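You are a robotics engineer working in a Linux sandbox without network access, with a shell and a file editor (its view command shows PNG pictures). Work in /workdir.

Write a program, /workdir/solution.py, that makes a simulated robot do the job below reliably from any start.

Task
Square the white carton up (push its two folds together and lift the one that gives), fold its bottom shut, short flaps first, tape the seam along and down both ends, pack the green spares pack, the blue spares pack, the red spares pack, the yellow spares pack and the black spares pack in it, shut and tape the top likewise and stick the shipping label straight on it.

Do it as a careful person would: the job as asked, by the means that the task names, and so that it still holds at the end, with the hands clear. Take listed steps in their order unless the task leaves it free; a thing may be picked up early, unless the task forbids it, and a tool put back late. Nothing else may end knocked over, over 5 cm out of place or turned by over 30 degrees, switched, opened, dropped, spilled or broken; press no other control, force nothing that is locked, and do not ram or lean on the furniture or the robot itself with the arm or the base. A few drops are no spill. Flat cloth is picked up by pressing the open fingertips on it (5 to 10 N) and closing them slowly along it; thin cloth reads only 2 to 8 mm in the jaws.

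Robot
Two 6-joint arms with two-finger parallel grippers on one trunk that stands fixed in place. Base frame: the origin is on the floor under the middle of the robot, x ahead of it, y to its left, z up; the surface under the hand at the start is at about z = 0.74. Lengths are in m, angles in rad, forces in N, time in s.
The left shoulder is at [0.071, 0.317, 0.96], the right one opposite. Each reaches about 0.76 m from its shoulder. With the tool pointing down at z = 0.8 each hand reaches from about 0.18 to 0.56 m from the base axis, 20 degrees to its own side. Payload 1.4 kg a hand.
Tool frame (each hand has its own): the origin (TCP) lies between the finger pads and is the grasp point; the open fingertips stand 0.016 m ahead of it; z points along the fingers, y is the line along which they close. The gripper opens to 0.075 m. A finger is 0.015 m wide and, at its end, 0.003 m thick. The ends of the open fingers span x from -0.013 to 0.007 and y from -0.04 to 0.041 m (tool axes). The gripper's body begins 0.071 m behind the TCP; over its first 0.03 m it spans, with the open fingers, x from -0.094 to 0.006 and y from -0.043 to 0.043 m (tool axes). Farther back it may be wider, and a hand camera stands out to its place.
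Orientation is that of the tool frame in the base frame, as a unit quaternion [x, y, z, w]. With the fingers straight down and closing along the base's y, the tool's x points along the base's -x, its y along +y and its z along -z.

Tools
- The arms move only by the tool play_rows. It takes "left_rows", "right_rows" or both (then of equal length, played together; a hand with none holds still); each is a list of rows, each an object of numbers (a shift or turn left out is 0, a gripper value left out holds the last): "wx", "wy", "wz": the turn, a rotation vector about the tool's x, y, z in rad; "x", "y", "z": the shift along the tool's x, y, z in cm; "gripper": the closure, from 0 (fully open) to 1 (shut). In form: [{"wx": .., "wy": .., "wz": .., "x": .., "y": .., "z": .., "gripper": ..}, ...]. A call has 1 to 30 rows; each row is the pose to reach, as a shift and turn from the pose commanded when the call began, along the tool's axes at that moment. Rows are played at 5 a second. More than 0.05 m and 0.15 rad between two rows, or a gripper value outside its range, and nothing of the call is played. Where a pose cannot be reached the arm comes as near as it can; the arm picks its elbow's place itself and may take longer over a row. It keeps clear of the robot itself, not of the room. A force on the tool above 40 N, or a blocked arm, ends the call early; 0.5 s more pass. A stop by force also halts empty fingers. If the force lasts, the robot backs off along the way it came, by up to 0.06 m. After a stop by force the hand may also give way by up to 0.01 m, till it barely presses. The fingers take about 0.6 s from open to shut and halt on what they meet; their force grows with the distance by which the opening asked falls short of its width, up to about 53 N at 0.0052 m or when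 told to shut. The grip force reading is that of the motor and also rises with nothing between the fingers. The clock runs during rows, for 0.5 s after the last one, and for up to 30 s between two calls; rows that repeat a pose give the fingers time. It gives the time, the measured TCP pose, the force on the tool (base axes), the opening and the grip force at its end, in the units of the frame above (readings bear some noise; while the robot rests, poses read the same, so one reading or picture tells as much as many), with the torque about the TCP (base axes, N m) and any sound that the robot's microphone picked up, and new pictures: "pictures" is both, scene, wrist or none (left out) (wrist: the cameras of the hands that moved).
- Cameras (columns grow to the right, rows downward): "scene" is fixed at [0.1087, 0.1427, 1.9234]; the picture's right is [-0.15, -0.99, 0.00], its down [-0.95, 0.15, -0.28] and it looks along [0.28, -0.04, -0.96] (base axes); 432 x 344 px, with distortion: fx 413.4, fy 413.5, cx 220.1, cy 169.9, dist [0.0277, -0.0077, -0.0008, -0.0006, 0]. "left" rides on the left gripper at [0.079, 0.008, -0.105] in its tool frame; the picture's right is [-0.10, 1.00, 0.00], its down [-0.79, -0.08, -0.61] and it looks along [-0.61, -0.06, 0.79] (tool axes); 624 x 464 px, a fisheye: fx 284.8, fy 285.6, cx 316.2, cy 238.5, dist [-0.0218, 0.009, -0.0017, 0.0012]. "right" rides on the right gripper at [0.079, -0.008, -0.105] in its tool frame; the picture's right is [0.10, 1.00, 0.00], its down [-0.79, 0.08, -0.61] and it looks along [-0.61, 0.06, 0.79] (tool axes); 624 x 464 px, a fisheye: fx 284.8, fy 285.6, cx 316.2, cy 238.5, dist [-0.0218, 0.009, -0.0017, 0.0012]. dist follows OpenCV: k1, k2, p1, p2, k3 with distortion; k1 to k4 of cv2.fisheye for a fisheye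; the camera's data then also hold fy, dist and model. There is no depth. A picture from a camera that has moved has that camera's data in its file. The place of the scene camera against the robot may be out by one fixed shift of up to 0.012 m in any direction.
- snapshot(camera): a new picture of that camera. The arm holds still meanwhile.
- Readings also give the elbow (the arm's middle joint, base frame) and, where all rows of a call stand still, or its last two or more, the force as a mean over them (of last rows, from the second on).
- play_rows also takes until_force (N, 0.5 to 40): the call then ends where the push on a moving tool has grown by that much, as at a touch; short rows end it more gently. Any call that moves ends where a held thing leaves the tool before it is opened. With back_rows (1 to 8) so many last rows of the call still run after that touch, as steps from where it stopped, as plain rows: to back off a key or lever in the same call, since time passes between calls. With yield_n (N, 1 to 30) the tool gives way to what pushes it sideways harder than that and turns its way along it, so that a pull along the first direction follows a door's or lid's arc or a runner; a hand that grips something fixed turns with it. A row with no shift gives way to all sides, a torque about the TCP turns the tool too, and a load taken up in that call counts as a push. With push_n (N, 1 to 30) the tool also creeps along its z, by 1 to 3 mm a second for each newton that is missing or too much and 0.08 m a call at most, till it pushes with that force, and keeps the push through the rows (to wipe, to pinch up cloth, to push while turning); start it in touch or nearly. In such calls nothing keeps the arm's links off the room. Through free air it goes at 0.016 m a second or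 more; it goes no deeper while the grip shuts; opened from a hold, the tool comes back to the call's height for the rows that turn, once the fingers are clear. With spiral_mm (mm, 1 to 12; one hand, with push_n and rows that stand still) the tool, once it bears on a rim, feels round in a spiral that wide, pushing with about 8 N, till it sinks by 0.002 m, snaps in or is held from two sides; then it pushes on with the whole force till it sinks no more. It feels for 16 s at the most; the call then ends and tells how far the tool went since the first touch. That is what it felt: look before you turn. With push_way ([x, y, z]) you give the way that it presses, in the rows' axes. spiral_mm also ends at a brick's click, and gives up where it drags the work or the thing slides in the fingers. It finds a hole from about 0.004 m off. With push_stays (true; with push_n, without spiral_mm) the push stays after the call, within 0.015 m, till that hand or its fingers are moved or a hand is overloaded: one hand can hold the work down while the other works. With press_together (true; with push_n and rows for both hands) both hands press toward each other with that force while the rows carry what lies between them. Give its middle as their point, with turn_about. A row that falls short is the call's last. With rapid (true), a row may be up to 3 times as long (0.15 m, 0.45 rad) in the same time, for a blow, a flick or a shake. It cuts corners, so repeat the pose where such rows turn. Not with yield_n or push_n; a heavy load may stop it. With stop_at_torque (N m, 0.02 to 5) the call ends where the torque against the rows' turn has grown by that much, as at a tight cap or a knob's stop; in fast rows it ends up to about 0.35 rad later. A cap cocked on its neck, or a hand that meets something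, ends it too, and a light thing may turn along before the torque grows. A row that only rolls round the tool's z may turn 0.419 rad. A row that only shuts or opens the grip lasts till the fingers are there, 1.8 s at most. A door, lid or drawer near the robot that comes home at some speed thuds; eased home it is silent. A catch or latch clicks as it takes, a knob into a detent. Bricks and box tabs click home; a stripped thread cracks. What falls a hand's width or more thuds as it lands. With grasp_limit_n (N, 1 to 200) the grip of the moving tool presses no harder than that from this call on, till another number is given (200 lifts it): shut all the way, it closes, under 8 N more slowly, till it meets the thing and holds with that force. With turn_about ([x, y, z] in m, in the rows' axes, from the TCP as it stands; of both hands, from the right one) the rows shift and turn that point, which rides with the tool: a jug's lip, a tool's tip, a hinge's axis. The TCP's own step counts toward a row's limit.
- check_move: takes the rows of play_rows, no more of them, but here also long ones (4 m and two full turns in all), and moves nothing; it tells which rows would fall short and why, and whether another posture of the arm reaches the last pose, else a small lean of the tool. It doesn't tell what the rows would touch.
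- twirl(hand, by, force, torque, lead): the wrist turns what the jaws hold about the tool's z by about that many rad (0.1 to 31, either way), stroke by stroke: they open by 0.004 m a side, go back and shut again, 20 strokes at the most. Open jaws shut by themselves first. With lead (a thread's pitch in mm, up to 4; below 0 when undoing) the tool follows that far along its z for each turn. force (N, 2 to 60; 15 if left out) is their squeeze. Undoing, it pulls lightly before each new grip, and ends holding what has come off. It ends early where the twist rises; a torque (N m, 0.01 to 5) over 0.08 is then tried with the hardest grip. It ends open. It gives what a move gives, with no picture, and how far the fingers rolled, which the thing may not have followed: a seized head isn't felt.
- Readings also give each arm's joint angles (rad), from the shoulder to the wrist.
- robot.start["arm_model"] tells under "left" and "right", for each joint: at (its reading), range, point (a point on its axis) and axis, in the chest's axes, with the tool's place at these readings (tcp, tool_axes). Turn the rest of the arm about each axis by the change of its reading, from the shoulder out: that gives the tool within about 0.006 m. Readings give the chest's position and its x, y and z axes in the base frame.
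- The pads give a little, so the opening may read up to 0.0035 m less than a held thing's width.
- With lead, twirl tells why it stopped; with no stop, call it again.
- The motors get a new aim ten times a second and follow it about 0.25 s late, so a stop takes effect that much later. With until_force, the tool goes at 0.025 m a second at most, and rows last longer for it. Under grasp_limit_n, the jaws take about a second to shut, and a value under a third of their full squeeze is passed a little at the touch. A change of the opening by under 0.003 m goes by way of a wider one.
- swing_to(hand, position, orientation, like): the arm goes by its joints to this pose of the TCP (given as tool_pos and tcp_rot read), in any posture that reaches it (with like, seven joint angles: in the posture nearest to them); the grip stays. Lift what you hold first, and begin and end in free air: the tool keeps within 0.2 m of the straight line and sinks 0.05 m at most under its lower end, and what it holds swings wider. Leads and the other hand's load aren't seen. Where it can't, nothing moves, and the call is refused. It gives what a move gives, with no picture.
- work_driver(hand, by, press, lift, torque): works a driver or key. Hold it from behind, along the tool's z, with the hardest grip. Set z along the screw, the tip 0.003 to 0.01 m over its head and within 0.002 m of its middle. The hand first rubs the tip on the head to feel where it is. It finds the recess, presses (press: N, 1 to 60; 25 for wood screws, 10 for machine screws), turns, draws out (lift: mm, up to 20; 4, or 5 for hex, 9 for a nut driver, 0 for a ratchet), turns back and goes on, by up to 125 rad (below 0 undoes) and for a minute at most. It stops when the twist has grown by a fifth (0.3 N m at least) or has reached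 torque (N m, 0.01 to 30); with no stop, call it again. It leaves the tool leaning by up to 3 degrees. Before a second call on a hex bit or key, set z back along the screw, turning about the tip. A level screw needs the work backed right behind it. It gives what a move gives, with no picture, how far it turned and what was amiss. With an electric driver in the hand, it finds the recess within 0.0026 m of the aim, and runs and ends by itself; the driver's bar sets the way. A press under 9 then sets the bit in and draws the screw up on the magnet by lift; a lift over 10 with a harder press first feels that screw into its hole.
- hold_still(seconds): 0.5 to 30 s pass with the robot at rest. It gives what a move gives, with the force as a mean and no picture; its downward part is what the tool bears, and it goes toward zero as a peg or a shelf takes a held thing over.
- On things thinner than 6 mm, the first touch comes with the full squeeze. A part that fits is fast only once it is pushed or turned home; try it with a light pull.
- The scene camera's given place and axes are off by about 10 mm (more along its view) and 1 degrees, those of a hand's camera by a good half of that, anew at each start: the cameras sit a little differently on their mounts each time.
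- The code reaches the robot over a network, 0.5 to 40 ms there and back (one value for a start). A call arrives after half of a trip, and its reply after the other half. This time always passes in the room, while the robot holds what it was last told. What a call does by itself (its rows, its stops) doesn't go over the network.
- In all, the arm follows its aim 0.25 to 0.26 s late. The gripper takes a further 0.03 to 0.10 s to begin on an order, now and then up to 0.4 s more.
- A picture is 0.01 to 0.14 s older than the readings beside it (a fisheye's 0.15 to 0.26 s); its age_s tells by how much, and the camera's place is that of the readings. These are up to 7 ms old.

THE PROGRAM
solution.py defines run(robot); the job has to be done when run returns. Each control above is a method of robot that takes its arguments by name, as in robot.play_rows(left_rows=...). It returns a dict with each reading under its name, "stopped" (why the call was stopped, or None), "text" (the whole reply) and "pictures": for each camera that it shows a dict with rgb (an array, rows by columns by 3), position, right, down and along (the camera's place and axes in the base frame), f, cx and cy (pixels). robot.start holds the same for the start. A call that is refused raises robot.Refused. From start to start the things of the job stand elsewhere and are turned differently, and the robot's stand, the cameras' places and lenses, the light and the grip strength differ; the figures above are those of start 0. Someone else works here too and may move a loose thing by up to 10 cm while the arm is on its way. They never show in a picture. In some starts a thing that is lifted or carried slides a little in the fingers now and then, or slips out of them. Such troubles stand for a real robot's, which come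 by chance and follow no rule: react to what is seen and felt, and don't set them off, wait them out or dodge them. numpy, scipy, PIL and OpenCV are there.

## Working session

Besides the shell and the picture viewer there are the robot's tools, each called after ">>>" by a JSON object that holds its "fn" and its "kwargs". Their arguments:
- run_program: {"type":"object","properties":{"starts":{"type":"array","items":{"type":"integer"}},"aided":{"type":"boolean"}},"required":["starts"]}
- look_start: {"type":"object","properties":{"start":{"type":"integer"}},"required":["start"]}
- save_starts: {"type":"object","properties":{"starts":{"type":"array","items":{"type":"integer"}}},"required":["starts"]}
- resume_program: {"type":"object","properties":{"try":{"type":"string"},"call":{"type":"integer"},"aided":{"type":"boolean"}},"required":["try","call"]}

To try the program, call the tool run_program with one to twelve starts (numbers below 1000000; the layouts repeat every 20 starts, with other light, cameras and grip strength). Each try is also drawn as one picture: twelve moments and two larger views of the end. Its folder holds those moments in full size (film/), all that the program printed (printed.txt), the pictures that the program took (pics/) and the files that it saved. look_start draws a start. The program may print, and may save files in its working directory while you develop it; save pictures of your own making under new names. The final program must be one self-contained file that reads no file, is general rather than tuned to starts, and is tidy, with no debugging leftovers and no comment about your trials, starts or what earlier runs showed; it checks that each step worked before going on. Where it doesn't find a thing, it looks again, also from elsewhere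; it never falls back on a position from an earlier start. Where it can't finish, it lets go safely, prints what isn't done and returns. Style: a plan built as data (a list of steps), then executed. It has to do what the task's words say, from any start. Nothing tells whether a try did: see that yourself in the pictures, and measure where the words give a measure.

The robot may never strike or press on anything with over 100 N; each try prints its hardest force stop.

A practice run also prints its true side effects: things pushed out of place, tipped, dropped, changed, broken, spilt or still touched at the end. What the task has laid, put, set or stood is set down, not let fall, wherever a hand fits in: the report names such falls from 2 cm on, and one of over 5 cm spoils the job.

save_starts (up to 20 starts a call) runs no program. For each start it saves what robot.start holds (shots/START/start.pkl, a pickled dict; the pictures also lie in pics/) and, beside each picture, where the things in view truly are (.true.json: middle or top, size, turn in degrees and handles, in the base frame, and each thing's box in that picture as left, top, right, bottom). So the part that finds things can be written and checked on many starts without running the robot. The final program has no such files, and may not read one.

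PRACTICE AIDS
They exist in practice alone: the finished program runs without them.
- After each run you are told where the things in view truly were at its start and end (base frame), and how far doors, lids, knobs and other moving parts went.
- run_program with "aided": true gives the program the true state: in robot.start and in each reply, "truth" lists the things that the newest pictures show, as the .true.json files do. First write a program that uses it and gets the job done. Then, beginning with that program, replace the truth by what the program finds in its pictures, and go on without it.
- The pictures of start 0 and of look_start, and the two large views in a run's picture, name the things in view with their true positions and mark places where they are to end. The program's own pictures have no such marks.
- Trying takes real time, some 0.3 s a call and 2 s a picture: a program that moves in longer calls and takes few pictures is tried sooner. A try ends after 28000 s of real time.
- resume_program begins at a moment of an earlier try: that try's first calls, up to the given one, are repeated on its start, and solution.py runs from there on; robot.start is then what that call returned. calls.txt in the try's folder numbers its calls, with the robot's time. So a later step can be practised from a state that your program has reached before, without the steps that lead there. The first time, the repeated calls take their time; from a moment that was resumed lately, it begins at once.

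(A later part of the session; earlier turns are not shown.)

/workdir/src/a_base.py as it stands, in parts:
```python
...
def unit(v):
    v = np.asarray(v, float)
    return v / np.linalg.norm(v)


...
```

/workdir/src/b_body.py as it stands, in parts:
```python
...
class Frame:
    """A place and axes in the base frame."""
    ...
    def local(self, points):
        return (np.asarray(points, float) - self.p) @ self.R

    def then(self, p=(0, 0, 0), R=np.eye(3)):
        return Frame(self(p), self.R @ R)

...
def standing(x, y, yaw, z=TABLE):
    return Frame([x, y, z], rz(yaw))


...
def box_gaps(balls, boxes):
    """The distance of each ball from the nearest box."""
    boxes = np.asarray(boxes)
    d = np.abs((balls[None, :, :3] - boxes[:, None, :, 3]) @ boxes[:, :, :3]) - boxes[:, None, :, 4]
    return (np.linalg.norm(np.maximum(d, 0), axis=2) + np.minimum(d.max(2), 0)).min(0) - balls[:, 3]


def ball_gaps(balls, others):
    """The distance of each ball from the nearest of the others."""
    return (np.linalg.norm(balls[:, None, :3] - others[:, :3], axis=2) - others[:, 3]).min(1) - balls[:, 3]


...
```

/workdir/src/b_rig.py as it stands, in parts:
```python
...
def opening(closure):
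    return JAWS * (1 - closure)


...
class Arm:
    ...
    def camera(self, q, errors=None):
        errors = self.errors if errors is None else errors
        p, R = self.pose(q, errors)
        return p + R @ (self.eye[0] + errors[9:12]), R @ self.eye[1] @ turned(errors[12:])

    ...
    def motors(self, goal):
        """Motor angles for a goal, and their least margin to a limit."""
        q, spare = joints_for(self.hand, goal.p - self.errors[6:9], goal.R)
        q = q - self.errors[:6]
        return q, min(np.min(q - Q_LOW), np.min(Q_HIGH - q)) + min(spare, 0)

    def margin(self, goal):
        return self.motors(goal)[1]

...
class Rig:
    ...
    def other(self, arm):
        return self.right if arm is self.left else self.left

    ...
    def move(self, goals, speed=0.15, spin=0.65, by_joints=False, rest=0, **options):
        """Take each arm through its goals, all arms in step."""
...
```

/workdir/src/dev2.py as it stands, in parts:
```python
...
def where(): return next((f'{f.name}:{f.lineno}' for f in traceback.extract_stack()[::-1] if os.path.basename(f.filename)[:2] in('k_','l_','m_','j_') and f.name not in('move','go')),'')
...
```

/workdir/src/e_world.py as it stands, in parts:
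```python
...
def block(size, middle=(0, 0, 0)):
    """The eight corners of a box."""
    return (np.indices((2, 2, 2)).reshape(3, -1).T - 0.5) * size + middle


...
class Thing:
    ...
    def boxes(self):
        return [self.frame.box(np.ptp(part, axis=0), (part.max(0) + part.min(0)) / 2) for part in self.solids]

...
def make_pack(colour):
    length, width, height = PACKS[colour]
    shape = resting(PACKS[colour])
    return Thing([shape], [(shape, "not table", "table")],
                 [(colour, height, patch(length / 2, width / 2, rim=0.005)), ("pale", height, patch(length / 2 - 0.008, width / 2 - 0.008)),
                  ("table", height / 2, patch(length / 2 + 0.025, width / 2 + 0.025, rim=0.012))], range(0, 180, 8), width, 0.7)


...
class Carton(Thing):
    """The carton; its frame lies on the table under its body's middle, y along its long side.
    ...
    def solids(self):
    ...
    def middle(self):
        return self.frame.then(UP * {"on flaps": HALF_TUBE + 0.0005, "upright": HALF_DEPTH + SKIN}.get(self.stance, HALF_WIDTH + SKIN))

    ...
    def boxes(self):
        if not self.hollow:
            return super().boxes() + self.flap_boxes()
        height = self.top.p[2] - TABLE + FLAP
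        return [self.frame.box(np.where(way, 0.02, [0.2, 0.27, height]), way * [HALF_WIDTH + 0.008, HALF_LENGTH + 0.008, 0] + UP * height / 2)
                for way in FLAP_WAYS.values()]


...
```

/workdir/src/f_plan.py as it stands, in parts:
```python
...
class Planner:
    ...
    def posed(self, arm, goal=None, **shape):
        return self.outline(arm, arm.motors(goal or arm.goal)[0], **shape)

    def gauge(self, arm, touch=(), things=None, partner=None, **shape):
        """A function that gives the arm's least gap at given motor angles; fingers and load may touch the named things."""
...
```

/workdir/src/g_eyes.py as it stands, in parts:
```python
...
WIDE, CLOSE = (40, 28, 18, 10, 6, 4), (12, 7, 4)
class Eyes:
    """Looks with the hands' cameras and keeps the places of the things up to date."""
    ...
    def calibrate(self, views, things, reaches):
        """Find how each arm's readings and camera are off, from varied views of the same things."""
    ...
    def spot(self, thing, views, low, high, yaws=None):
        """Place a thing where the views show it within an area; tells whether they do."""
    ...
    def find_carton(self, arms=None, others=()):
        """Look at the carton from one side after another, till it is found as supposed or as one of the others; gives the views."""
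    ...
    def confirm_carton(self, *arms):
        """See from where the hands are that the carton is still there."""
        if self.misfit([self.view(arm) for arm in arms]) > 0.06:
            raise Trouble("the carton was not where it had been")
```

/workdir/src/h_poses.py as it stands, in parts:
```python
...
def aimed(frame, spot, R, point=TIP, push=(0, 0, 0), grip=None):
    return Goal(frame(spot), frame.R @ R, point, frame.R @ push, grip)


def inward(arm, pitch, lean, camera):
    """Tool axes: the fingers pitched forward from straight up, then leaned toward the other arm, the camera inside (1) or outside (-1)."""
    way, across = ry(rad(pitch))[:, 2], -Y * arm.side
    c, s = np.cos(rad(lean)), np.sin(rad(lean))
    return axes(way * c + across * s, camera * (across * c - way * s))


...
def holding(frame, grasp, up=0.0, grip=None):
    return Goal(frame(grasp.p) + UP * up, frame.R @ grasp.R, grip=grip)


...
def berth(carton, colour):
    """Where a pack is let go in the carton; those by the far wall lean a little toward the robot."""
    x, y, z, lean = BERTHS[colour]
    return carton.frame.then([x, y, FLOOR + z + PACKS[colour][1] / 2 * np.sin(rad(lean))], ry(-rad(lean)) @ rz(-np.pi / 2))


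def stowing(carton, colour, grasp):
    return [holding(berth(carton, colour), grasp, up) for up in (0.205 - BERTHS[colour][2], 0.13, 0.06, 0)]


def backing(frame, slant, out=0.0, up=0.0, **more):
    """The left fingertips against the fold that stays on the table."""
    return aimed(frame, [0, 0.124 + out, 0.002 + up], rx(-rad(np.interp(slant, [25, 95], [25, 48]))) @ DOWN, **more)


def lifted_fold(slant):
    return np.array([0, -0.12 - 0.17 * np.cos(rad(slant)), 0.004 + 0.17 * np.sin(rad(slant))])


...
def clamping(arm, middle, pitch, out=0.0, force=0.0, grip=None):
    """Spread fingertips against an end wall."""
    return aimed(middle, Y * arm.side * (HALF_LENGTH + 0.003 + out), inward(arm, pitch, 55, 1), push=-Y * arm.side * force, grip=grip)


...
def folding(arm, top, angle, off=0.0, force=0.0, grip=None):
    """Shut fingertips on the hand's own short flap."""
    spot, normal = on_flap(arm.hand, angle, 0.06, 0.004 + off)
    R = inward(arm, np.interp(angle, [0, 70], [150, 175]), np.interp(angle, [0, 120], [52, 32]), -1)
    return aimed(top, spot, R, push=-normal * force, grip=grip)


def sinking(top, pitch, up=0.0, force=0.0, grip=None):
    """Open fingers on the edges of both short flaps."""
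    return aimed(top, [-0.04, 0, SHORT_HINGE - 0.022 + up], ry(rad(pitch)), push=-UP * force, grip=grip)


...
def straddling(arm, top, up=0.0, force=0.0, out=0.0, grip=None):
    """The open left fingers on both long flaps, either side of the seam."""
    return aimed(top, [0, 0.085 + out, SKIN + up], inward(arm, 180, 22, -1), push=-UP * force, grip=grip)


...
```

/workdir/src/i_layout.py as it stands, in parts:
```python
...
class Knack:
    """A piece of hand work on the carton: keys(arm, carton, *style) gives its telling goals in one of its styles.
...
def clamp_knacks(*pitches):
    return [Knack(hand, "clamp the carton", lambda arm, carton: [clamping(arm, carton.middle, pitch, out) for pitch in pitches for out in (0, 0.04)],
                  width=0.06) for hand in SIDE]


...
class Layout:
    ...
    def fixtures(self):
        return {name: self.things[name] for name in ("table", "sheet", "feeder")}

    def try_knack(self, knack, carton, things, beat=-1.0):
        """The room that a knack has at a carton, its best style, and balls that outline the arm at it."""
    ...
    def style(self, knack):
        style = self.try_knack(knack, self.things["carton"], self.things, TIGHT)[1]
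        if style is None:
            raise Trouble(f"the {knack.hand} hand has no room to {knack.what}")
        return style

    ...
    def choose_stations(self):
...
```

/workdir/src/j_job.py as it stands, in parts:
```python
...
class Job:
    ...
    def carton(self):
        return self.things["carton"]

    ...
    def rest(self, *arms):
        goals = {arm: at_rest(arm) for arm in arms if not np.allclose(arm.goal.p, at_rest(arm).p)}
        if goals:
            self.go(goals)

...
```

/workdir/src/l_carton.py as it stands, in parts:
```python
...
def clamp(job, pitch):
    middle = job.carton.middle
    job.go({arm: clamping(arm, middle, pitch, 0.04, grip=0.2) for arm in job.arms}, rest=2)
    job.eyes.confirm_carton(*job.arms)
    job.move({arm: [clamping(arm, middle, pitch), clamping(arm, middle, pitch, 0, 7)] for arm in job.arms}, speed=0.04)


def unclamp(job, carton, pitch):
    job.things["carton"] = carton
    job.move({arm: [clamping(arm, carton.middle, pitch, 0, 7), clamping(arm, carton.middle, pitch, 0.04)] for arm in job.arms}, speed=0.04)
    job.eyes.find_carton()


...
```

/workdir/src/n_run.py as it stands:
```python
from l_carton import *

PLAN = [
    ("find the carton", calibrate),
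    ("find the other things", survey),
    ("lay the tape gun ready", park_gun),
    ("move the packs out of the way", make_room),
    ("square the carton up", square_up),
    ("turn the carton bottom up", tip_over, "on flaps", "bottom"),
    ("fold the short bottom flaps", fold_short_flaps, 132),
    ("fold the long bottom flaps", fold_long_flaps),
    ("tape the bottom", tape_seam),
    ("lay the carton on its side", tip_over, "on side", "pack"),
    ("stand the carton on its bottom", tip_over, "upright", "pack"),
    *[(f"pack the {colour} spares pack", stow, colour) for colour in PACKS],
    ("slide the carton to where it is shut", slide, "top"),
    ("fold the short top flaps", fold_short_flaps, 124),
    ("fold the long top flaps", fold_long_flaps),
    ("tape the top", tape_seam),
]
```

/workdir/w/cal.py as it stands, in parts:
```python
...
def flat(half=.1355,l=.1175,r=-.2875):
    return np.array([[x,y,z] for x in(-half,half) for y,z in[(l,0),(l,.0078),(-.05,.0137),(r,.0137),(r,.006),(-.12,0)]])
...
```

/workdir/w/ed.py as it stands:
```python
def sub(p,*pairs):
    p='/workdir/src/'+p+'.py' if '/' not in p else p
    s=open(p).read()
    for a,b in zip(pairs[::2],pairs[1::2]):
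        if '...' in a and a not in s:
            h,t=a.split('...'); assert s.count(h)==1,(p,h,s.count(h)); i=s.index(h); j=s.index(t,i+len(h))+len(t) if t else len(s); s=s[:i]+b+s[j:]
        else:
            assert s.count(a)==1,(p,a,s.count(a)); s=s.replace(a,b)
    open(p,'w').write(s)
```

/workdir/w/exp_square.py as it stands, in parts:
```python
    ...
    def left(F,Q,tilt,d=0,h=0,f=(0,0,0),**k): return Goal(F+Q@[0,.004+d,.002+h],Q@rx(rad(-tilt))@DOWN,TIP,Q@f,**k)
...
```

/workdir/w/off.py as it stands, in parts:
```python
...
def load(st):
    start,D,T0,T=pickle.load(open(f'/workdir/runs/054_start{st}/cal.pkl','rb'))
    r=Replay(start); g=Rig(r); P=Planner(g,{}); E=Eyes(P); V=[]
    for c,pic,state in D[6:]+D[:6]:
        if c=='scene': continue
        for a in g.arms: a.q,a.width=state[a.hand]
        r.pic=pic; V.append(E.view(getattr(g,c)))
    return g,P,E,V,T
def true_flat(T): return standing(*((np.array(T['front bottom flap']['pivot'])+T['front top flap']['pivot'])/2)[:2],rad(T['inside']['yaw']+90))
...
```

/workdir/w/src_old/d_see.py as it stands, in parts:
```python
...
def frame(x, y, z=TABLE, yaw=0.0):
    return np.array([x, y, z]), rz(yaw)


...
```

```bash
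cd /workdir && cat > w/mklay.py <<'EOF'
"""collects surveyed layouts into w/layouts.pkl"""
import sys; sys.path[:0]=['/workdir/src','/workdir/w']
from off import *
import n_run
f='/workdir/w/layouts.pkl'; L=pickle.load(open(f,'rb')) if os.path.exists(f) else {}
pl=lambda t:(*t.frame.p[:2].round(4),round(t.frame.yaw,4))
for st in(20,21,22,23,25,26,27,28,29):
    if st-20 in L: continue
    g,P,E,V,T=load(st); C=Carton(true_flat(T)); E.calibrate(V[:14],[C],WIDE); d={'carton':pl(C)}
    for v in V: v.p,v.R=v.arm.camera(v.q)
    for n,(h,lo,hi) in n_run.SOUGHT.items():
        t=make_pack(n) if n in PACKS else globals()['make_'+n](); assert E.spot(t,V,lo,hi) or n=='feeder',(st,n)
        if n=='feeder': t.frame=standing(*T['shipping label']['centre'][:2],rad(T['shipping label']['yaw']+90))
        d[n]=pl(t)
    L[st-20]=d
for p in sorted(glob.glob('/workdir/runs/*/job.pkl')):
    i=int(p.split('start')[1].split('/')[0])%20
    if i not in L:
        for k,what,b,*_ in pickle.load(open(p,'rb')):
            if what=='find the other things': L[i]={n:pl(t) for n,t in pickle.loads(b).things.items()}
pickle.dump(L,open(f,'wb')); print(sorted(L))
EOF
cat > w/dry2.py <<'EOF'
"""dry run of the whole plan on surveyed layouts: dry2.py [-v] layouts..."""
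import sys; sys.path[:0]=['/workdir/src','/workdir/w']
import os; os.environ['OMP_NUM_THREADS']=os.environ['OPENBLAS_NUM_THREADS']='1'
from dev2 import *
class Echo:
    class Refused(Exception): pass
    def __init__(s,start): s.start=start; s.r=dict(start); s.n=0
    def play_rows(s,**kw):
        for h in SIDE:
            for w in kw.get(h+'_rows',[]):
                rows=kw[h+'_rows']
                if 'gripper' in w:
                    t=[f.f_locals['thing'].width for f,_ in traceback.walk_stack(sys._getframe()) if f.f_code.co_name=='take']
                    s.r[h+'_gripper_width']=max(opening(w['gripper']),t[0] if t else .002)
        s.r['clock']+=len(rows)/5+.5; s.n+=1; return dict(s.r,stopped=None,heard='rip, snap')
    def swing_to(s,**k): return dict(s.r,stopped=None)
def read(a,r):
    if not hasattr(a,'aim'): return read0(a,r)
    a.q=a.aim; a.width=r[a.hand+'_gripper_width']
read0=Arm.read; Arm.read=read
Eyes.view=lambda e,a:None; Eyes.spot=lambda *a,**k:True; Eyes.misfit=lambda *a:0; Eyes.match_carton=lambda *a:True
for n,v in(('tape_shows',1),('label_shows',1),('in_hand',None)): setattr(Eyes,n,lambda *a,v=v,**k:v)
play0=Rig.play
def play(g,paths,**k):
    P=J.planner
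    for a,path in paths.items():
        hard=TRUNK+[b for n,t in J.things.items() if n!='carton' and not(where().split(':')[0] in('take','put','draw_near','take_label','stow') and np.linalg.norm(t.frame.p[:2]-path[-1].p[:2])<.07+.1*('draw' in where())) for b in t.boxes()]
        for i,G in list(enumerate(path))[::-2]:
            o=g.other(a); B=P.posed(a,G); C=Carton(J.carton.frame,J.carton.stance,shut=90) if 'carton' in J.things else None
            for kind,v,lim in(('m',a.margin(G),.04),('hit',box_gaps(B[2:],hard).min(),.008),('arms',ball_gaps(B,P.posed(o,paths[o][i] if o in paths else None)).min(),.006),('table',(np.delete(B[:44],FINGERS,0)@[0,0,1,-1]).min()-TABLE,.008)):
                k_=(where(),a.hand[0]*(kind!='arms'),kind)
                if v<low.get(k_,lim): low[k_]=round(float(v),3)
    play0(g,paths,**k)
Rig.play=play
def setup(i):
    global J,low
    L=pickle.load(open('/workdir/w/layouts.pkl','rb'))[i]; E=Echo(pickle.load(open(f'/workdir/shots/{i}/start.pkl','rb'))); J=Job(E); low={}
    for n,p in L.items(): J.things[n]=t=Carton(None) if n=='carton' else make_pack(n) if n in PACKS else globals()['make_'+n](); t.frame=standing(*p)
    return J,E
def draw(J):
    im=np.full((450,750,3),255,np.uint8); px=lambda p:np.int32(np.c_[(.8-p[:,1])*500,(.95-p[:,0])*500])
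    for b,c in zip(J.layout.reserved,px(J.layout.reserved)): cv2.circle(im,c.tolist(),int(b[3]*500),(230,230,230),-1)
    cv2.polylines(im,[cv2.convexHull(px(J.things['table'].frame(block([*TABLE_SIZE,0],[*TABLE_SIZE/2,0]))))],1,(0,150,0))
    col={'green':(0,160,0),'blue':(255,0,0),'red':(0,0,255),'yellow':(0,200,200),'gun':(0,100,255)}
    for n,t in J.things.items():
        for f,w in((t.frame,2),(J.first[n],1)):
            for s in (Carton(None) if n=='carton' and w==1 else t).solids: cv2.polylines(im,[cv2.convexHull(px(f(s)))],1,col.get(n,(0,0,0)),w)
    return im
def one(i):
    J,E=setup(i); o=f'{i}:'; t0=time.time(); J.first={n:t.frame for n,t in J.things.items()}; what='stations'; im=None
    try:
        J.rest(*J.arms); J.layout.choose_stations(); o+=' '.join(f'{n[0]}({c.frame.p[0]:.2f},{c.frame.p[1]:.2f},{np.degrees(c.frame.yaw):.0f})' for n,c in J.layout.stations.items())+f' {time.time()-t0:.0f}s'
        for k,(what,action,*args) in list(enumerate(PLAN))[2:]:
            t=time.time(); c=E.r['clock']; action(J,*args)
            if '-v' in sys.argv or time.time()-t>15: o+=f' [{k} {time.time()-t:.0f}s sim {E.r["clock"]-c:.0f}]'
            if action is make_room: im=draw(J)
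        o+=' DONE'
    except Exception as e: o+=f'\n   FAIL {what}: {e!r} '+str([f'{f.name}:{f.lineno}' for f in traceback.extract_tb(sys.exc_info()[2])][1:5])
    cv2.imwrite(f'/tmp/lay{i:02d}.png',draw(J) if im is None else im)
    return o+f' sim {E.r["clock"]:.0f} calls {E.n} cpu {time.time()-t0:.0f}\n   '+'; '.join(f'{" ".join(k)} {v}' for k,v in low.items())
if __name__=='__main__':
    from multiprocessing import Pool
    ids=[int(a) for a in sys.argv[1:] if a[0]!='-'] or sorted(pickle.load(open('/workdir/w/layouts.pkl','rb')))
    for r in Pool(2).imap(one,ids): print(r,flush=True)
EOF
python3 w/mklay.py && python3 w/dry2.py -v 0 1
```

```text
[0, 1, 2, 3, 5, 6, 7, 8, 9]
0:s(0.42,0.04,0) b(0.41,-0.05,0) p(0.42,0.08,0) t(0.47,-0.08,0) 3s [2 1s sim 12]
   FAIL move the packs out of the way: Trouble('the yellow pack cannot be laid ready') ['make_room:116', 'lay_ready:111'] sim 86 calls 34 cpu 5
   
1:s(0.42,0.04,0) b(0.41,-0.05,0) p(0.42,0.08,0) t(0.47,-0.08,0) 3s [2 0s sim 12]
   FAIL move the packs out of the way: Trouble('the yellow pack cannot be laid ready') ['make_room:116', 'lay_ready:111'] sim 97 calls 40 cpu 5
   
```

```bash
cd /workdir && cat > w/t.py <<'EOF'
from dry2 import *
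J,E=setup(0); J.rest(*J.arms); J.layout.choose_stations()
for n,(st,kn,ch) in STATIONS.items():
    for c in [J.layout.stations[n]]+([Carton(standing(.45,-.08,rad(5)),st)] if n=='bottom' else []):
        print(n,c.frame.p)
        for k in kn:
            r,s,o=J.layout.try_knack(k,c,J.layout.fixtures())
            if s and isinstance(s[0],Frame): s=(s[0].p,s[0].R[:,2])
            print('    ',k.hand[0],k.what,'%.3f'%r,s)
EOF
cd w && python3 t.py
```

```text
square [0.42 0.04 0.74]
     l back the carton 0.025 ()
     r pry the carton 0.025 ()
     l clamp the carton 0.025 ()
     r clamp the carton 0.025 ()
bottom [ 0.41 -0.05  0.74]
     l clamp the carton 0.025 ()
     r clamp the carton 0.006 ()
     r run the tape gun 0.025 ()
     l pinch the near flap -0.004 (0.11, 90, -1)
     l pinch the far flap 0.020 (0.102, 55, 1)
     l hold the seam 0.025 ()
     r crease the flaps 0.025 ()
     r hold the short flaps 0.020 (172,)
     l fold a short flap 0.025 ()
     r fold a short flap 0.025 ()
     l hold the carton down 0.016 ((-0.05, -0.01, 0.002), (30, 0, 0))
bottom [ 0.45 -0.08  0.74]
     l clamp the carton -0.005 ()
     r clamp the carton -0.057 ()
     r run the tape gun 0.025 ()
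     l pinch the near flap 0.025 (0.11, 90, -1)
     l pinch the far flap 0.003 (0.102, 35, 1)
     l hold the seam -0.004 ()
     r crease the flaps 0.025 ()
     r hold the short flaps 0.015 (172,)
     l fold a short flap 0.025 ()
     r fold a short flap -0.013 ()
     l hold the carton down 0.005 ((-0.05, 0.05, 0.002), (30, 20, 0))
pack [0.42 0.08 0.74]
     l clamp the carton 0.015 ()
     r clamp the carton 0.015 ()
     l stow the green pack 0.008 (array([0.032, 0.   , 0.037]), array([ 0.,  0., -1.]))
     l stow the blue pack 0.018 (array([-0.017,  0.   ,  0.029]), array([ 0.259,  0.   , -0.966]))
     l stow the red pack 0.016 (array([0.   , 0.   , 0.023]), array([ 0.375,  0.   , -0.927]))
     l stow the yellow pack 0.004 (array([0.022, 0.   , 0.027]), array([ 0.,  0., -1.]))
     l stow the black pack 0.009 (array([0.022, 0.   , 0.021]), array([ 0.139,  0.   , -0.99 ]))
top [ 0.47 -0.08  0.74]
     l clamp the carton 0.021 ()
     r clamp the carton 0.021 ()
     r run the tape gun 0.025 ()
     l pinch the near flap 0.009 (0.11, 90, -1)
     l pinch the far flap 0.014 (0.102, 55, 1)
     l hold the seam 0.025 ()
     r crease the flaps 0.025 ()
     r hold the short flaps 0.023 (172,)
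     l fold a short flap 0.025 ()
     r fold a short flap 0.014 ()
     l hold the carton down 0.018 ((-0.05, -0.01, 0.002), (30, 0, 0))
```

```bash
cd /workdir && cat > w/t.py <<'EOF'
from dry2 import *
J,E=setup(0); J.rest(*J.arms); L,R=J.arms
def say(a,G,t): q,m=a.motors(G); return f'{t} {a.hand[0]} {np.degrees(q).round().astype(int)} {m:.2f}'
for pl in((.45,-.08,5),(.43,-.06,3)):
  c=Carton(standing(*pl[:2],rad(pl[2])),'on flaps'); print(pl)
  for a in J.arms:
    for lean in(55,42):
        print(*[say(a,aimed(c.middle,Y*a.side*.165,inward(a,p,lean,1)),f'{lean} {p}') for p in(117,207)])
  for k in((0,.06),(0,),(60,),(124,)): print(say(R,folding(R,c.top,*k),k))
  for u in(0,.06): print(say(L,straddling(L,c.top,u),u))
c=Carton(standing(.42,.08,0),'upright'); c.hollow=True
for col in PACKS:
    k=STOW[col]; r,(g,),o=J.layout.try_knack(k,c,J.layout.fixtures())
    print(col,[(int(np.argmin(x:=box_gaps(np.delete(B[:44],FINGERS,0),c.boxes()))),round(float(x.min()),3)) for B in o])
EOF
cd w && python3 t.py
```

```text
(0.45, -0.08, 5)
55 117 l [ -9  35 144 -69  42 -98] 0.33 55 207 l [  -6   43   95   53   59 -108] 0.16
42 117 l [ -15   27  151  -67   24 -100] 0.31 42 207 l [  -8   44   84   66   47 -107] 0.18
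55 117 r [-19  38 115  -1 -73  51] 0.26 55 207 r [-14  72  44 110 -43  66] -0.38
42 117 r [-18  30 131 -27 -61  68] 0.46 42 207 r [-11  71  37 110 -33  72] -0.39
(0, 0.06) r [ -14   18   93   67  -58 -123] -0.09
(0,) r [  -5   10  102   50  -56 -105] 0.21
(60,) r [  9  22  85  61 -41 -85] 0.46
(124,) r [ 13  26  90  54 -31 -81] 0.59
0 l [-35  42  55  68  17  48] 0.34
0.06 l [-35  50  26  89  17  48] -0.03
(0.43, -0.06, 3)
55 117 l [ -5  33 147 -67  48 -95] 0.36 55 207 l [  -3   43   95   60   57 -100] 0.31
42 117 l [-10  26 154 -67  30 -97] 0.36 42 207 l [  -5   43   86   70   45 -101] 0.29
55 117 r [-17  33 129 -19 -71  61] 0.29 55 207 r [-13  60  67  96 -46  69] -0.14
42 117 r [-16  26 142 -38 -58  74] 0.52 42 207 r [-10  58  63  96 -35  76] -0.14
(0, 0.06) r [ -12    8  104   57  -57 -114] 0.05
(0,) r [ -1   2 112  40 -54 -96] 0.37
(60,) r [ 12  15  94  54 -40 -78] 0.58
(124,) r [ 17  21  97  48 -30 -74] 0.69
0 l [-34  35  67  65  17  51] 0.40
0.06 l [-34  38  48  81  17  51] 0.12
green [(12, 0.009), (14, 0.009), (14, 0.057), (14, 0.13)]
blue [(23, 0.018), (23, 0.018), (23, 0.066), (15, 0.133)]
red [(23, 0.016), (23, 0.016), (23, 0.045), (23, 0.114)]
yellow [(12, 0.011), (12, 0.011), (12, 0.053), (12, 0.126)]
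black [(23, 0.009), (15, 0.02), (15, 0.077), (15, 0.121)]
```

```bash
cd /workdir && python3 - <<'EOF'
import sys; sys.path.insert(0,'/workdir/w')
from ed import sub
sub('h_poses','def berth(carton...0.13, 0.06, 0)]\n','''def stowing(carton, colour, grasp):
    """From over the open flaps down to a pack's berth, where those by the far wall lean a little toward the robot."""
    x, y, z, lean = BERTHS[colour]
    low = FLOOR + z + PACKS[colour][1] / 2 * np.sin(rad(lean))
    return [holding(carton.frame.then([x, y, height], ry(-rad(angle)) @ rz(-np.pi / 2)), grasp)
            for height, angle in ((0.22, 14), (0.13, lean), (0.07, lean), (low, lean))]
''','inward(arm, 180, 22, -1)','inward(arm, np.interp(up, [0.02, 0.07], [180, 168]), 22, -1)')
sub('i_layout','((0, 0.06), (0,), (60,), (124,))','((0, 0.035), (60,), (124,))',
'STATIONS = {...}\n','''STATIONS = {
    "square": ("tube", SQUARE + clamp_knacks(TURN_PITCH), ((0.42, 0.4, 0.44, 0.38), (0.04, 0, 0.08), (0,))),
    "turn": ("on flaps", clamp_knacks(TURN_PITCH + 90, SLIDE_PITCH), ((0.42, 0.4, 0.44), (0, 0.04), (0,))),
    "bottom": ("on flaps", clamp_knacks(SLIDE_PITCH, TURN_PITCH) + SEAL, ((0.45, 0.43, 0.47, 0.41), (-0.06, -0.08, -0.04, -0.1, -0.02), (4, 0, 10))),
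    "pack": ("upright", clamp_knacks(TURN_PITCH + 90, SLIDE_PITCH) + list(STOW.values()), ((0.42, 0.4, 0.44), (0.04, 0, 0.08), (0,))),
    "top": ("upright", clamp_knacks(SLIDE_PITCH) + SEAL, ((0.47, 0.45, 0.49, 0.43), (-0.08, -0.06, -0.1, -0.04, -0.01), (4, 0, 10, -6))),
}
''')
sub('l_carton','folding(arm, top, 0, 0.04, grip=1)','folding(arm, top, 0, 0.035, grip=1)','folding(arm, top, 30, 0.07)','folding(arm, top, 35, 0.035)',
'def slide(job...unclamp(job, end, SLIDE_PITCH)\n','''def shift(job, station, lift=0.0):
    """Slide or lift the carton to another place between both hands."""
    start, end = job.carton, copy(job.carton)
    end.frame = job.layout.stations[station].frame
    clamp(job, SLIDE_PITCH)
    job.move({arm: [clamping(arm, carton.middle.then(UP * lift), SLIDE_PITCH, 0, 7) for carton in (start, end)] for arm in job.arms}, speed=0.07)
    unclamp(job, end, SLIDE_PITCH)
''')
sub('n_run','"on flaps", "bottom"),','"on flaps", "turn"),\n    ("move the carton to where its bottom is shut", shift, "bottom", 0.008),','("slide the carton to where it is shut", slide','("move the carton to where its top is shut", shift')
EOF
python3 w/dry2.py
```

```text
0:s(0.42,0.04,0) t(0.42,0.00,0) b(0.43,-0.08,0) p(0.42,0.08,0) t(0.47,-0.08,0) 4s
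   FAIL move the packs out of the way: Trouble('the green pack cannot be laid ready') ['make_room:116', 'lay_ready:111'] sim 141 calls 59 cpu 8
   
1:s(0.42,0.04,0) t(0.42,0.00,0) b(0.43,-0.08,0) p(0.42,0.08,0) t(0.47,-0.08,0) 4s
   FAIL move the packs out of the way: Trouble('the green pack cannot be laid ready') ['make_room:116', 'lay_ready:111'] sim 115 calls 52 cpu 6
   
2:s(0.42,0.08,0) t(0.40,0.04,0) b(0.47,-0.02,10) p(0.42,0.08,0) t(0.49,-0.04,4) 3s
   FAIL lay the tape gun ready: Trouble('there is no place to lay the tape gun aside') ['park_gun:59'] sim 2 calls 1 cpu 5
   
3:s(0.42,0.04,0) t(0.42,0.00,0) b(0.47,-0.02,10) p(0.42,0.08,0) t(0.49,-0.04,4) 3s
   FAIL fold the long bottom flaps: Trouble('the right hand does not reach [ 0.457 -0.053  1.015]') ['fold_long_flaps:87', 'go:26', 'go:128', 'move:146'] sim 189 calls 83 cpu 7
   fold_long_flaps:87 r m -0.563
5:s(0.42,0.04,0) t(0.42,0.00,0) b(0.47,-0.02,10) p(0.42,0.08,0) t(0.49,-0.04,4) 4s
   FAIL lay the tape gun ready: Trouble('there is no place to lay the tape gun aside') ['park_gun:59'] sim 3 calls 1 cpu 6
   
6:s(0.42,0.04,0) t(0.42,0.00,0) b(0.43,-0.08,0) p(0.42,0.08,0) t(0.43,-0.10,-6) 4s
   FAIL lay the tape gun ready: Trouble('there is no place to lay the tape gun aside') ['park_gun:59'] sim 2 calls 1 cpu 6
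   
7:s(0.42,0.04,0) t(0.42,0.00,0) b(0.43,-0.08,0) p(0.42,0.08,0) t(0.49,-0.04,4) 4s
   FAIL lay the tape gun ready: Trouble('there is no place to lay the tape gun aside') ['park_gun:59'] sim 2 calls 1 cpu 5
   
8:s(0.42,0.04,0) t(0.42,0.00,0) b(0.43,-0.08,0) p(0.42,0.08,0) t(0.47,-0.08,0) 4s
   FAIL lay the tape gun ready: Trouble('there is no place to lay the tape gun aside') ['park_gun:59'] sim 2 calls 1 cpu 5
   
9:s(0.42,0.04,0) t(0.40,0.00,0) b(0.43,-0.08,0) p(0.40,0.08,0) t(0.43,-0.10,-6) 4s
   FAIL lay the tape gun ready: Trouble('there is no place to lay the tape gun aside') ['park_gun:59'] sim 2 calls 1 cpu 5
   
```

```bash
cd /workdir && python3 - <<'EOF'
import cv2,numpy as np,glob
ims=[cv2.resize(cv2.imread(f),None,fx=.62,fy=.62,interpolation=cv2.INTER_AREA) for f in sorted(glob.glob('/tmp/lay*.png'))]
cv2.imwrite('w/a.png',np.vstack([np.hstack(ims[i:i+3]) for i in(0,3,6)]))
EOF
```

```text
(no output)
```

View /workdir/w/a.png

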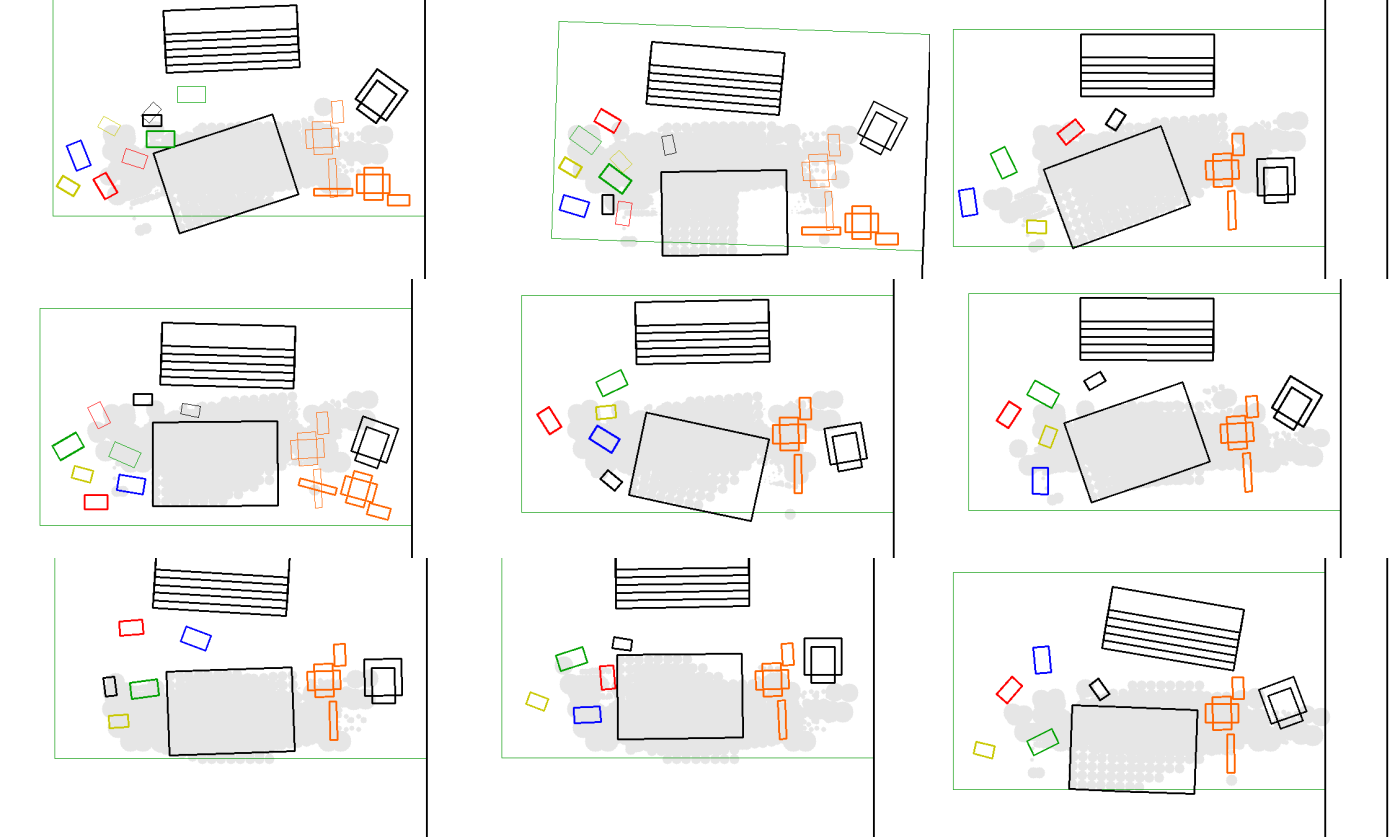

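```bash
cd /workdir && cat > w/t.py <<'EOF'
from dry2 import *
J,E=setup(0); J.rest(*J.arms); L,R=J.arms
for pl in((.42,.08),(.40,.12)):
  c=Carton(standing(*pl,0),'upright'); c.hollow=True
  for col in('green','yellow','black'):
    k=STOW[col]; gap=J.planner.gauge(L,['carton'],{'carton':c},(),**k.shape); o=[]
    for g, in k.styles:
        G=stowing(c,col,g); ms=[L.margin(x) for x in G]; gp=min(gap(L.motors(x)[0]) for x in G)
        if gp>.008: o.append((min(gp,.15*min(ms)),f'[x{g.p[0]*1000:.0f} t{np.degrees(np.arcsin(g.R[0,2])):.0f} c{-g.R[0,0]:.0f} gap{gp*1000:.0f} m{min(ms):.2f}@{np.argmin(ms)} {np.degrees(L.motors(G[np.argmin(ms)])[0]).round().astype(int)[3:]}]'))
    print(pl,col,*[x for _,x in sorted(o)[::-1][:4]])
EOF
cd w && python3 t.py
```

```text
(0.42, 0.08) green [x32 t0 c-1 gap9 m0.06@0 [  69   -6 -114]] [x32 t-8 c-1 gap15 m-0.01@0 [  76  -14 -118]] [x18 t-15 c-1 gap17 m-0.04@0 [  81  -20 -120]] [x0 t-22 c-1 gap14 m-0.08@0 [  85  -26 -122]]
(0.42, 0.08) yellow [x22 t0 c-1 gap11 m-0.02@0 [  64   -7 -119]] [x12 t-8 c-1 gap14 m-0.07@0 [  70  -14 -121]] [x22 t-8 c-1 gap13 m-0.09@0 [  71  -14 -123]] [x0 t-15 c-1 gap13 m-0.11@0 [  75  -20 -124]]
(0.42, 0.08) black [x22 t0 c1 gap15 m0.31@0 [ 70 -10  48]] [x12 t0 c1 gap15 m0.33@0 [69 -9 49]] [x22 t8 c1 gap9 m0.44@0 [63 -3 51]] [x-12 t-8 c1 gap9 m0.25@0 [ 73 -15  48]]
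(0.4, 0.12) green [x32 t-8 c1 gap10 m0.20@0 [ 76 -15  55]] [x32 t-8 c-1 gap15 m0.06@0 [  71  -13 -114]] [x32 t0 c-1 gap9 m0.13@0 [  66   -5 -110]] [x18 t-15 c-1 gap17 m0.03@0 [  76  -19 -116]]
(0.4, 0.12) yellow [x22 t0 c-1 gap11 m0.06@0 [  63   -6 -114]] [x12 t-8 c-1 gap14 m0.01@0 [  68  -13 -117]] [x22 t-8 c-1 gap13 m-0.02@0 [  68  -14 -119]] [x0 t-15 c-1 gap13 m-0.03@0 [  72  -20 -119]]
(0.4, 0.12) black [x22 t0 c1 gap15 m0.38@0 [66 -9 50]] [x12 t0 c1 gap15 m0.39@0 [65 -9 51]] [x12 t8 c-1 gap14 m0.10@0 [  56    2 -112]] [x22 t15 c-1 gap14 m0.12@0 [  51    9 -110]]
```

```bash
cd /workdir && python3 - <<'EOF'
import sys; sys.path.insert(0,'/workdir/w')
from ed import sub
sub('h_poses','BERTHS = {...}\n','''BERTHS = {"green": (0.035, 0.035, 0, 12), "blue": (0.035, -0.06, 0, 12), "red": (-0.024, -0.053, 0, 0),
          "yellow": (-0.024, 0.023, 0, 0), "black": (-0.024, 0.008, PACKS["yellow"][2], 0)}
''','def clamping(...grip=grip)\n','''def clamping(arm, middle, pitch, out=0.0, force=0.0, grip=None):
    """Spread fingertips against an end wall: high up to carry the carton level, at its middle to turn it."""
    up, lean = (0.035, 42) if pitch == SLIDE_PITCH else (0, 47)
    return aimed(middle, [0, arm.side * (HALF_LENGTH + 0.003 + out), up], inward(arm, pitch, lean, 1), push=-Y * arm.side * force, grip=grip)
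''','SPRING = 0.61\n','SPRING = 0.61\nTURN_PITCH, SLIDE_PITCH = 113, 165\n',
'CARRY_GRASPS = [...]\n','CARRY_GRASPS = [Frame([0.03, 0, ROLL[2]], ry(-rad(tilt)) @ DOWN) for tilt in (0, 15, 30)]\n')
sub('i_layout','TURN_PITCH, SLIDE_PITCH = 117, 165\n','','balls + outlines','balls + outlines * (knack is not TAPE)',
'on_table = np.abs(...0.03\n','on_table = np.abs(table.local(frame(np.vstack(thing.solids[-3:])))[:, :2] - TABLE_SIZE / 2) < TABLE_SIZE / 2 - 0.02\n',
'others).min() > 0.035 and','others).min() > spare and')
sub('k_table','for spare in (0.03, 0.012):','for spare in (0.035, 0.02, 0.01):','np.arange(0.18, 0.62, 0.025), np.arange(-0.6, -0.1, 0.025), range(-180, 180, 15)','np.arange(0.18, 0.62, 0.02), np.arange(-0.6, -0.1, 0.02), range(-150, 151, 10)')
sub('l_carton','sinking(top, pitch, 0.125, grip=0)','sinking(top, pitch, 0.07, grip=0)')
EOF
cat > w/show.py <<'EOF'
import cv2,numpy as np,sys
ids=sys.argv[1:]; ims=[cv2.putText(cv2.resize(cv2.imread(f'/tmp/lay{int(i):02d}.png'),None,fx=.55,fy=.55,interpolation=cv2.INTER_AREA),i,(5,20),0,.7,(0,0,0)) for i in ids]
while len(ims)%3: ims.append(ims[0]*0)
cv2.imwrite('/workdir/w/a.png',np.vstack([np.hstack(ims[i:i+3]) for i in range(0,len(ims),3)]))
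EOF
python3 w/dry2.py
```

```text
0:s(0.44,0.04,0) t(0.42,0.00,0) b(0.43,-0.08,0) p(0.44,0.08,0) t(0.49,-0.10,0) 4s DONE sim 701 calls 270 cpu 12
   square_up:25 l m 0.025; fold_long_flaps:108 l m -0.031; fold_long_flaps:109 l m 0.032; tape_seam:134 l m 0.03; tape_seam:135  arms 0.005; tape_seam:139 l m 0.03; clamp:34 l m 0.03
1:s(0.44,0.08,0) t(0.42,0.00,0) b(0.43,-0.08,0) p(0.44,0.08,0) t(0.47,-0.08,0) 4s
   FAIL move the packs out of the way: Trouble('the left hand has no room to reach the red pack') ['make_room:116', 'lay_ready:110', 'draw_near:86', 'choose:72'] sim 42 calls 17 cpu 6
   draw_near:89 l hit 0.001; draw_near:89 l m -0.02
2:s(0.44,0.08,0) t(0.42,0.00,0) b(0.47,-0.02,10) p(0.44,0.08,0) t(0.49,-0.06,4) 3s
   FAIL square the carton up: Trouble('the left hand does not reach [0.44  0.404 0.882]') ['square_up:25', 'move:23', 'move:146', 'play:33'] sim 112 calls 60 cpu 7
   put:71 r hit -0.004; put:72 r hit 0.004; square_up:25 l m -0.126
3:s(0.44,0.04,0) t(0.42,0.00,0) b(0.47,-0.02,10) p(0.44,0.08,0) t(0.49,-0.04,4) 4s
   FAIL fold the long top flaps: Trouble('the left hand does not reach [0.451 0.168 0.867]') ['fold_long_flaps:108', 'move:23', 'move:146', 'play:33'] sim 589 calls 231 cpu 11
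   square_up:25 l m 0.025; fold_long_flaps:108 l m -0.926; fold_long_flaps:90 l m 0.031
5:s(0.44,0.04,0) t(0.42,0.00,0) b(0.47,-0.02,10) p(0.44,0.08,0) t(0.49,-0.04,4) 4s
   FAIL fold the long top flaps: Trouble('the left hand does not reach [0.451 0.168 0.867]') ['fold_long_flaps:108', 'move:23', 'move:146', 'play:33'] sim 548 calls 221 cpu 10
   put:71 l m 0.03; square_up:25 l m 0.025; fold_short_flaps:70 l m 0.03; fold_long_flaps:87 r m 0.03; fold_long_flaps:108 l m -0.926; fold_long_flaps:90 l m 0.031
6:s(0.44,0.04,0) t(0.42,0.00,0) b(0.43,-0.08,0) p(0.44,0.08,0) t(0.49,-0.04,4) 4s
   FAIL square the carton up: Trouble('the right hand does not reach [ 0.498 -0.086  0.8  ]') ['square_up:8', 'go:26', 'go:128', 'move:146'] sim 96 calls 55 cpu 5
   square_up:8 r m -0.143
7:s(0.44,0.04,0) t(0.42,0.00,0) b(0.43,-0.08,0) p(0.44,0.08,0) t(0.49,-0.06,4) 4s
   FAIL move the packs out of the way: Trouble('the blue pack cannot be laid ready') ['make_room:116', 'lay_ready:111'] sim 115 calls 50 cpu 7
   
8:s(0.44,0.04,0) t(0.42,0.00,0) b(0.43,-0.08,0) p(0.44,0.08,0) t(0.49,-0.10,0) 4s
   FAIL move the packs out of the way: Trouble('the green pack cannot be laid ready') ['make_room:116', 'lay_ready:111'] sim 157 calls 62 cpu 11
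   
9:s(0.44,0.04,0) t(0.42,0.00,0) b(0.43,-0.08,0) p(0.44,0.08,0) t(0.43,-0.10,-6) 4s
   FAIL fold the long top flaps: Trouble('the left hand does not reach [0.428 0.111 0.867]') ['fold_long_flaps:108', 'move:23', 'move:146', 'play:33'] sim 556 calls 227 cpu 10
   square_up:25 l m 0.025; fold_long_flaps:108 l m -0.953; fold_long_flaps:109 l m 0.032; tape_seam:134 l m 0.03; tape_seam:135  arms 0.005; tape_seam:139 l m 0.03; unclamp:41 r hit 0.005; fold_long_flaps:90 l m -0.001; fold_long_flaps:104 l m 0.036
```

```bash
cd /workdir && python3 - <<'EOF'
import sys; sys.path.insert(0,'/workdir/w')
from ed import sub
sub('h_poses','def backing(frame, slant, out=0.0, up=0.0, **more)','def backing(frame, slant, out=0.0, up=0.0, slew=0, **more)','0.002 + up], rx(','0.002 + up], rz(rad(slew)) @ rx(',
'def prying(frame, slant, tilt=45, out=0.0, up=0.0, **more)','def prying(frame, slant, out=0.0, up=0.0, slew=0, tilt=45, **more)','[0, -out, up], rx(','[0, -out, up], rz(-rad(slew)) @ rx(')
sub('i_layout','SQUARE = [...width=0.02)]\n','''SLEWS = [(0,), (10,), (-10,), (20,), (-20,), (30,)]
BACK = Knack("left", "back the carton", lambda arm, carton, slew: [backing(carton.frame, *key, slew) for key in ((0, 0.01, 0.05), (0, 0.01, 0), (65, 0, 0))], SLEWS)
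PRY = Knack("right", "pry the carton", lambda arm, carton, slew: [prying(carton.frame, *key, slew) for key in ((2, 0.025, 0.05), (2, 0.025, 0.006), (65, 0, 0))],
            SLEWS, 0.02)
SQUARE = [Knack("left", "back the carton", lambda arm, carton: [backing(carton.frame, 95, out, out) for out in (0, 0.04)]),
          Knack("right", "bend the carton", lambda arm, carton: [prying(carton.frame, 65, 0.06, 0.04), prying(carton.frame, 129, tilt=20)], width=0.02)]
''','''        flat, left, right = ...before = flat.frame
''','''        flat = self.things["carton"]
        self.stations, before = {}, flat.frame
        self.reserved = np.vstack([balls for knack in (BACK, PRY) for balls in self.try_knack(knack, flat, self.fixtures())[2]])
''')
sub('l_carton','''    frame = job.carton.frame
    job.go({left: backing...    job.eyes.find_carton()
''','''    frame, slews = job.carton.frame, job.layout.style(BACK) + job.layout.style(PRY)
    job.go({left: backing(frame, 0, 0.008, 0.05, slews[0], grip=1), right: prying(frame, 2, 0.025, 0.05, slews[1], grip=0.72)}, rest=2)
    job.eyes.confirm_carton(left, right)
    job.move({left: backing(frame, 0, 0.008, 0, slews[0]), right: prying(frame, 2, 0.025, 0.006, slews[1])}, speed=0.05)
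    job.move({left: backing(frame, 0, 0, 0, slews[0], push=[0, -2, -4]), right: prying(frame, 2, 0, 0.006, slews[1], push=[0, 2, 0])}, speed=0.03)

    def squeeze(slant, force, up=0.0):
        push = unit([0, 0.12, 0.004] - lifted_fold(slant)) * force
        job.move({left: backing(frame, slant, 0, up, slews[0], push=[0, -push[1], 0 if up else -3]),
                  right: prying(frame, slant, 0, 0, slews[1], push=push)}, speed=0.05)

    for key in ((8, 14), (15, 16), (25, 14), (40, 9), (60, 6), (65, 4, 0.004)):
        squeeze(*key)
    frame, slews = job.layout.stations["square"].frame, (0, 0)
    job.things["carton"] = Carton(frame, "tube", 92)
    for key in ((80, 4, 0.004), (95, 4, 0.004)):
        squeeze(*key)
    job.move({right: prying(frame, 100, tilt=35, push=[0, 2, -8])}, speed=0.05)
    job.move({left: backing(frame, 95, 0.04, 0.04)})
    job.carton.slant = 100
    job.rest(left)
    job.move({right: [prying(frame, slant, tilt=85 - slant / 2, push=[0, 2, -8]) for slant in (115, 129)]}, speed=0.06)
    release = [prying(frame, slant, 0.015, 0.02, tilt=min(45, 95 - slant / 2)) for slant in (130, 115, 105, 95, 85, 75, 65)]
    job.move({right: release + [prying(frame, 65, 0.06, 0.04)]}, speed=0.04)
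    job.carton.slant = 92
    job.eyes.find_carton()
''','carton.flaps[flap] = 90\n','carton.flaps[flap] = SPRING * 90\n','''    job.move({left: [left.goal.but(top.R @ [0, 0.05, up]) for up in (0.01, 0.07)]})
    job.go({left: straddling(left, top, 0.07, out=0.08, grip=0)})
    job.move({left: straddling(left, top, 0.06)})
''','''    job.go({left: straddling(left, top, 0.065, grip=0)})
''')
EOF
python3 w/show.py 1 7 8 2 6 9
```

```text
(no output)
```

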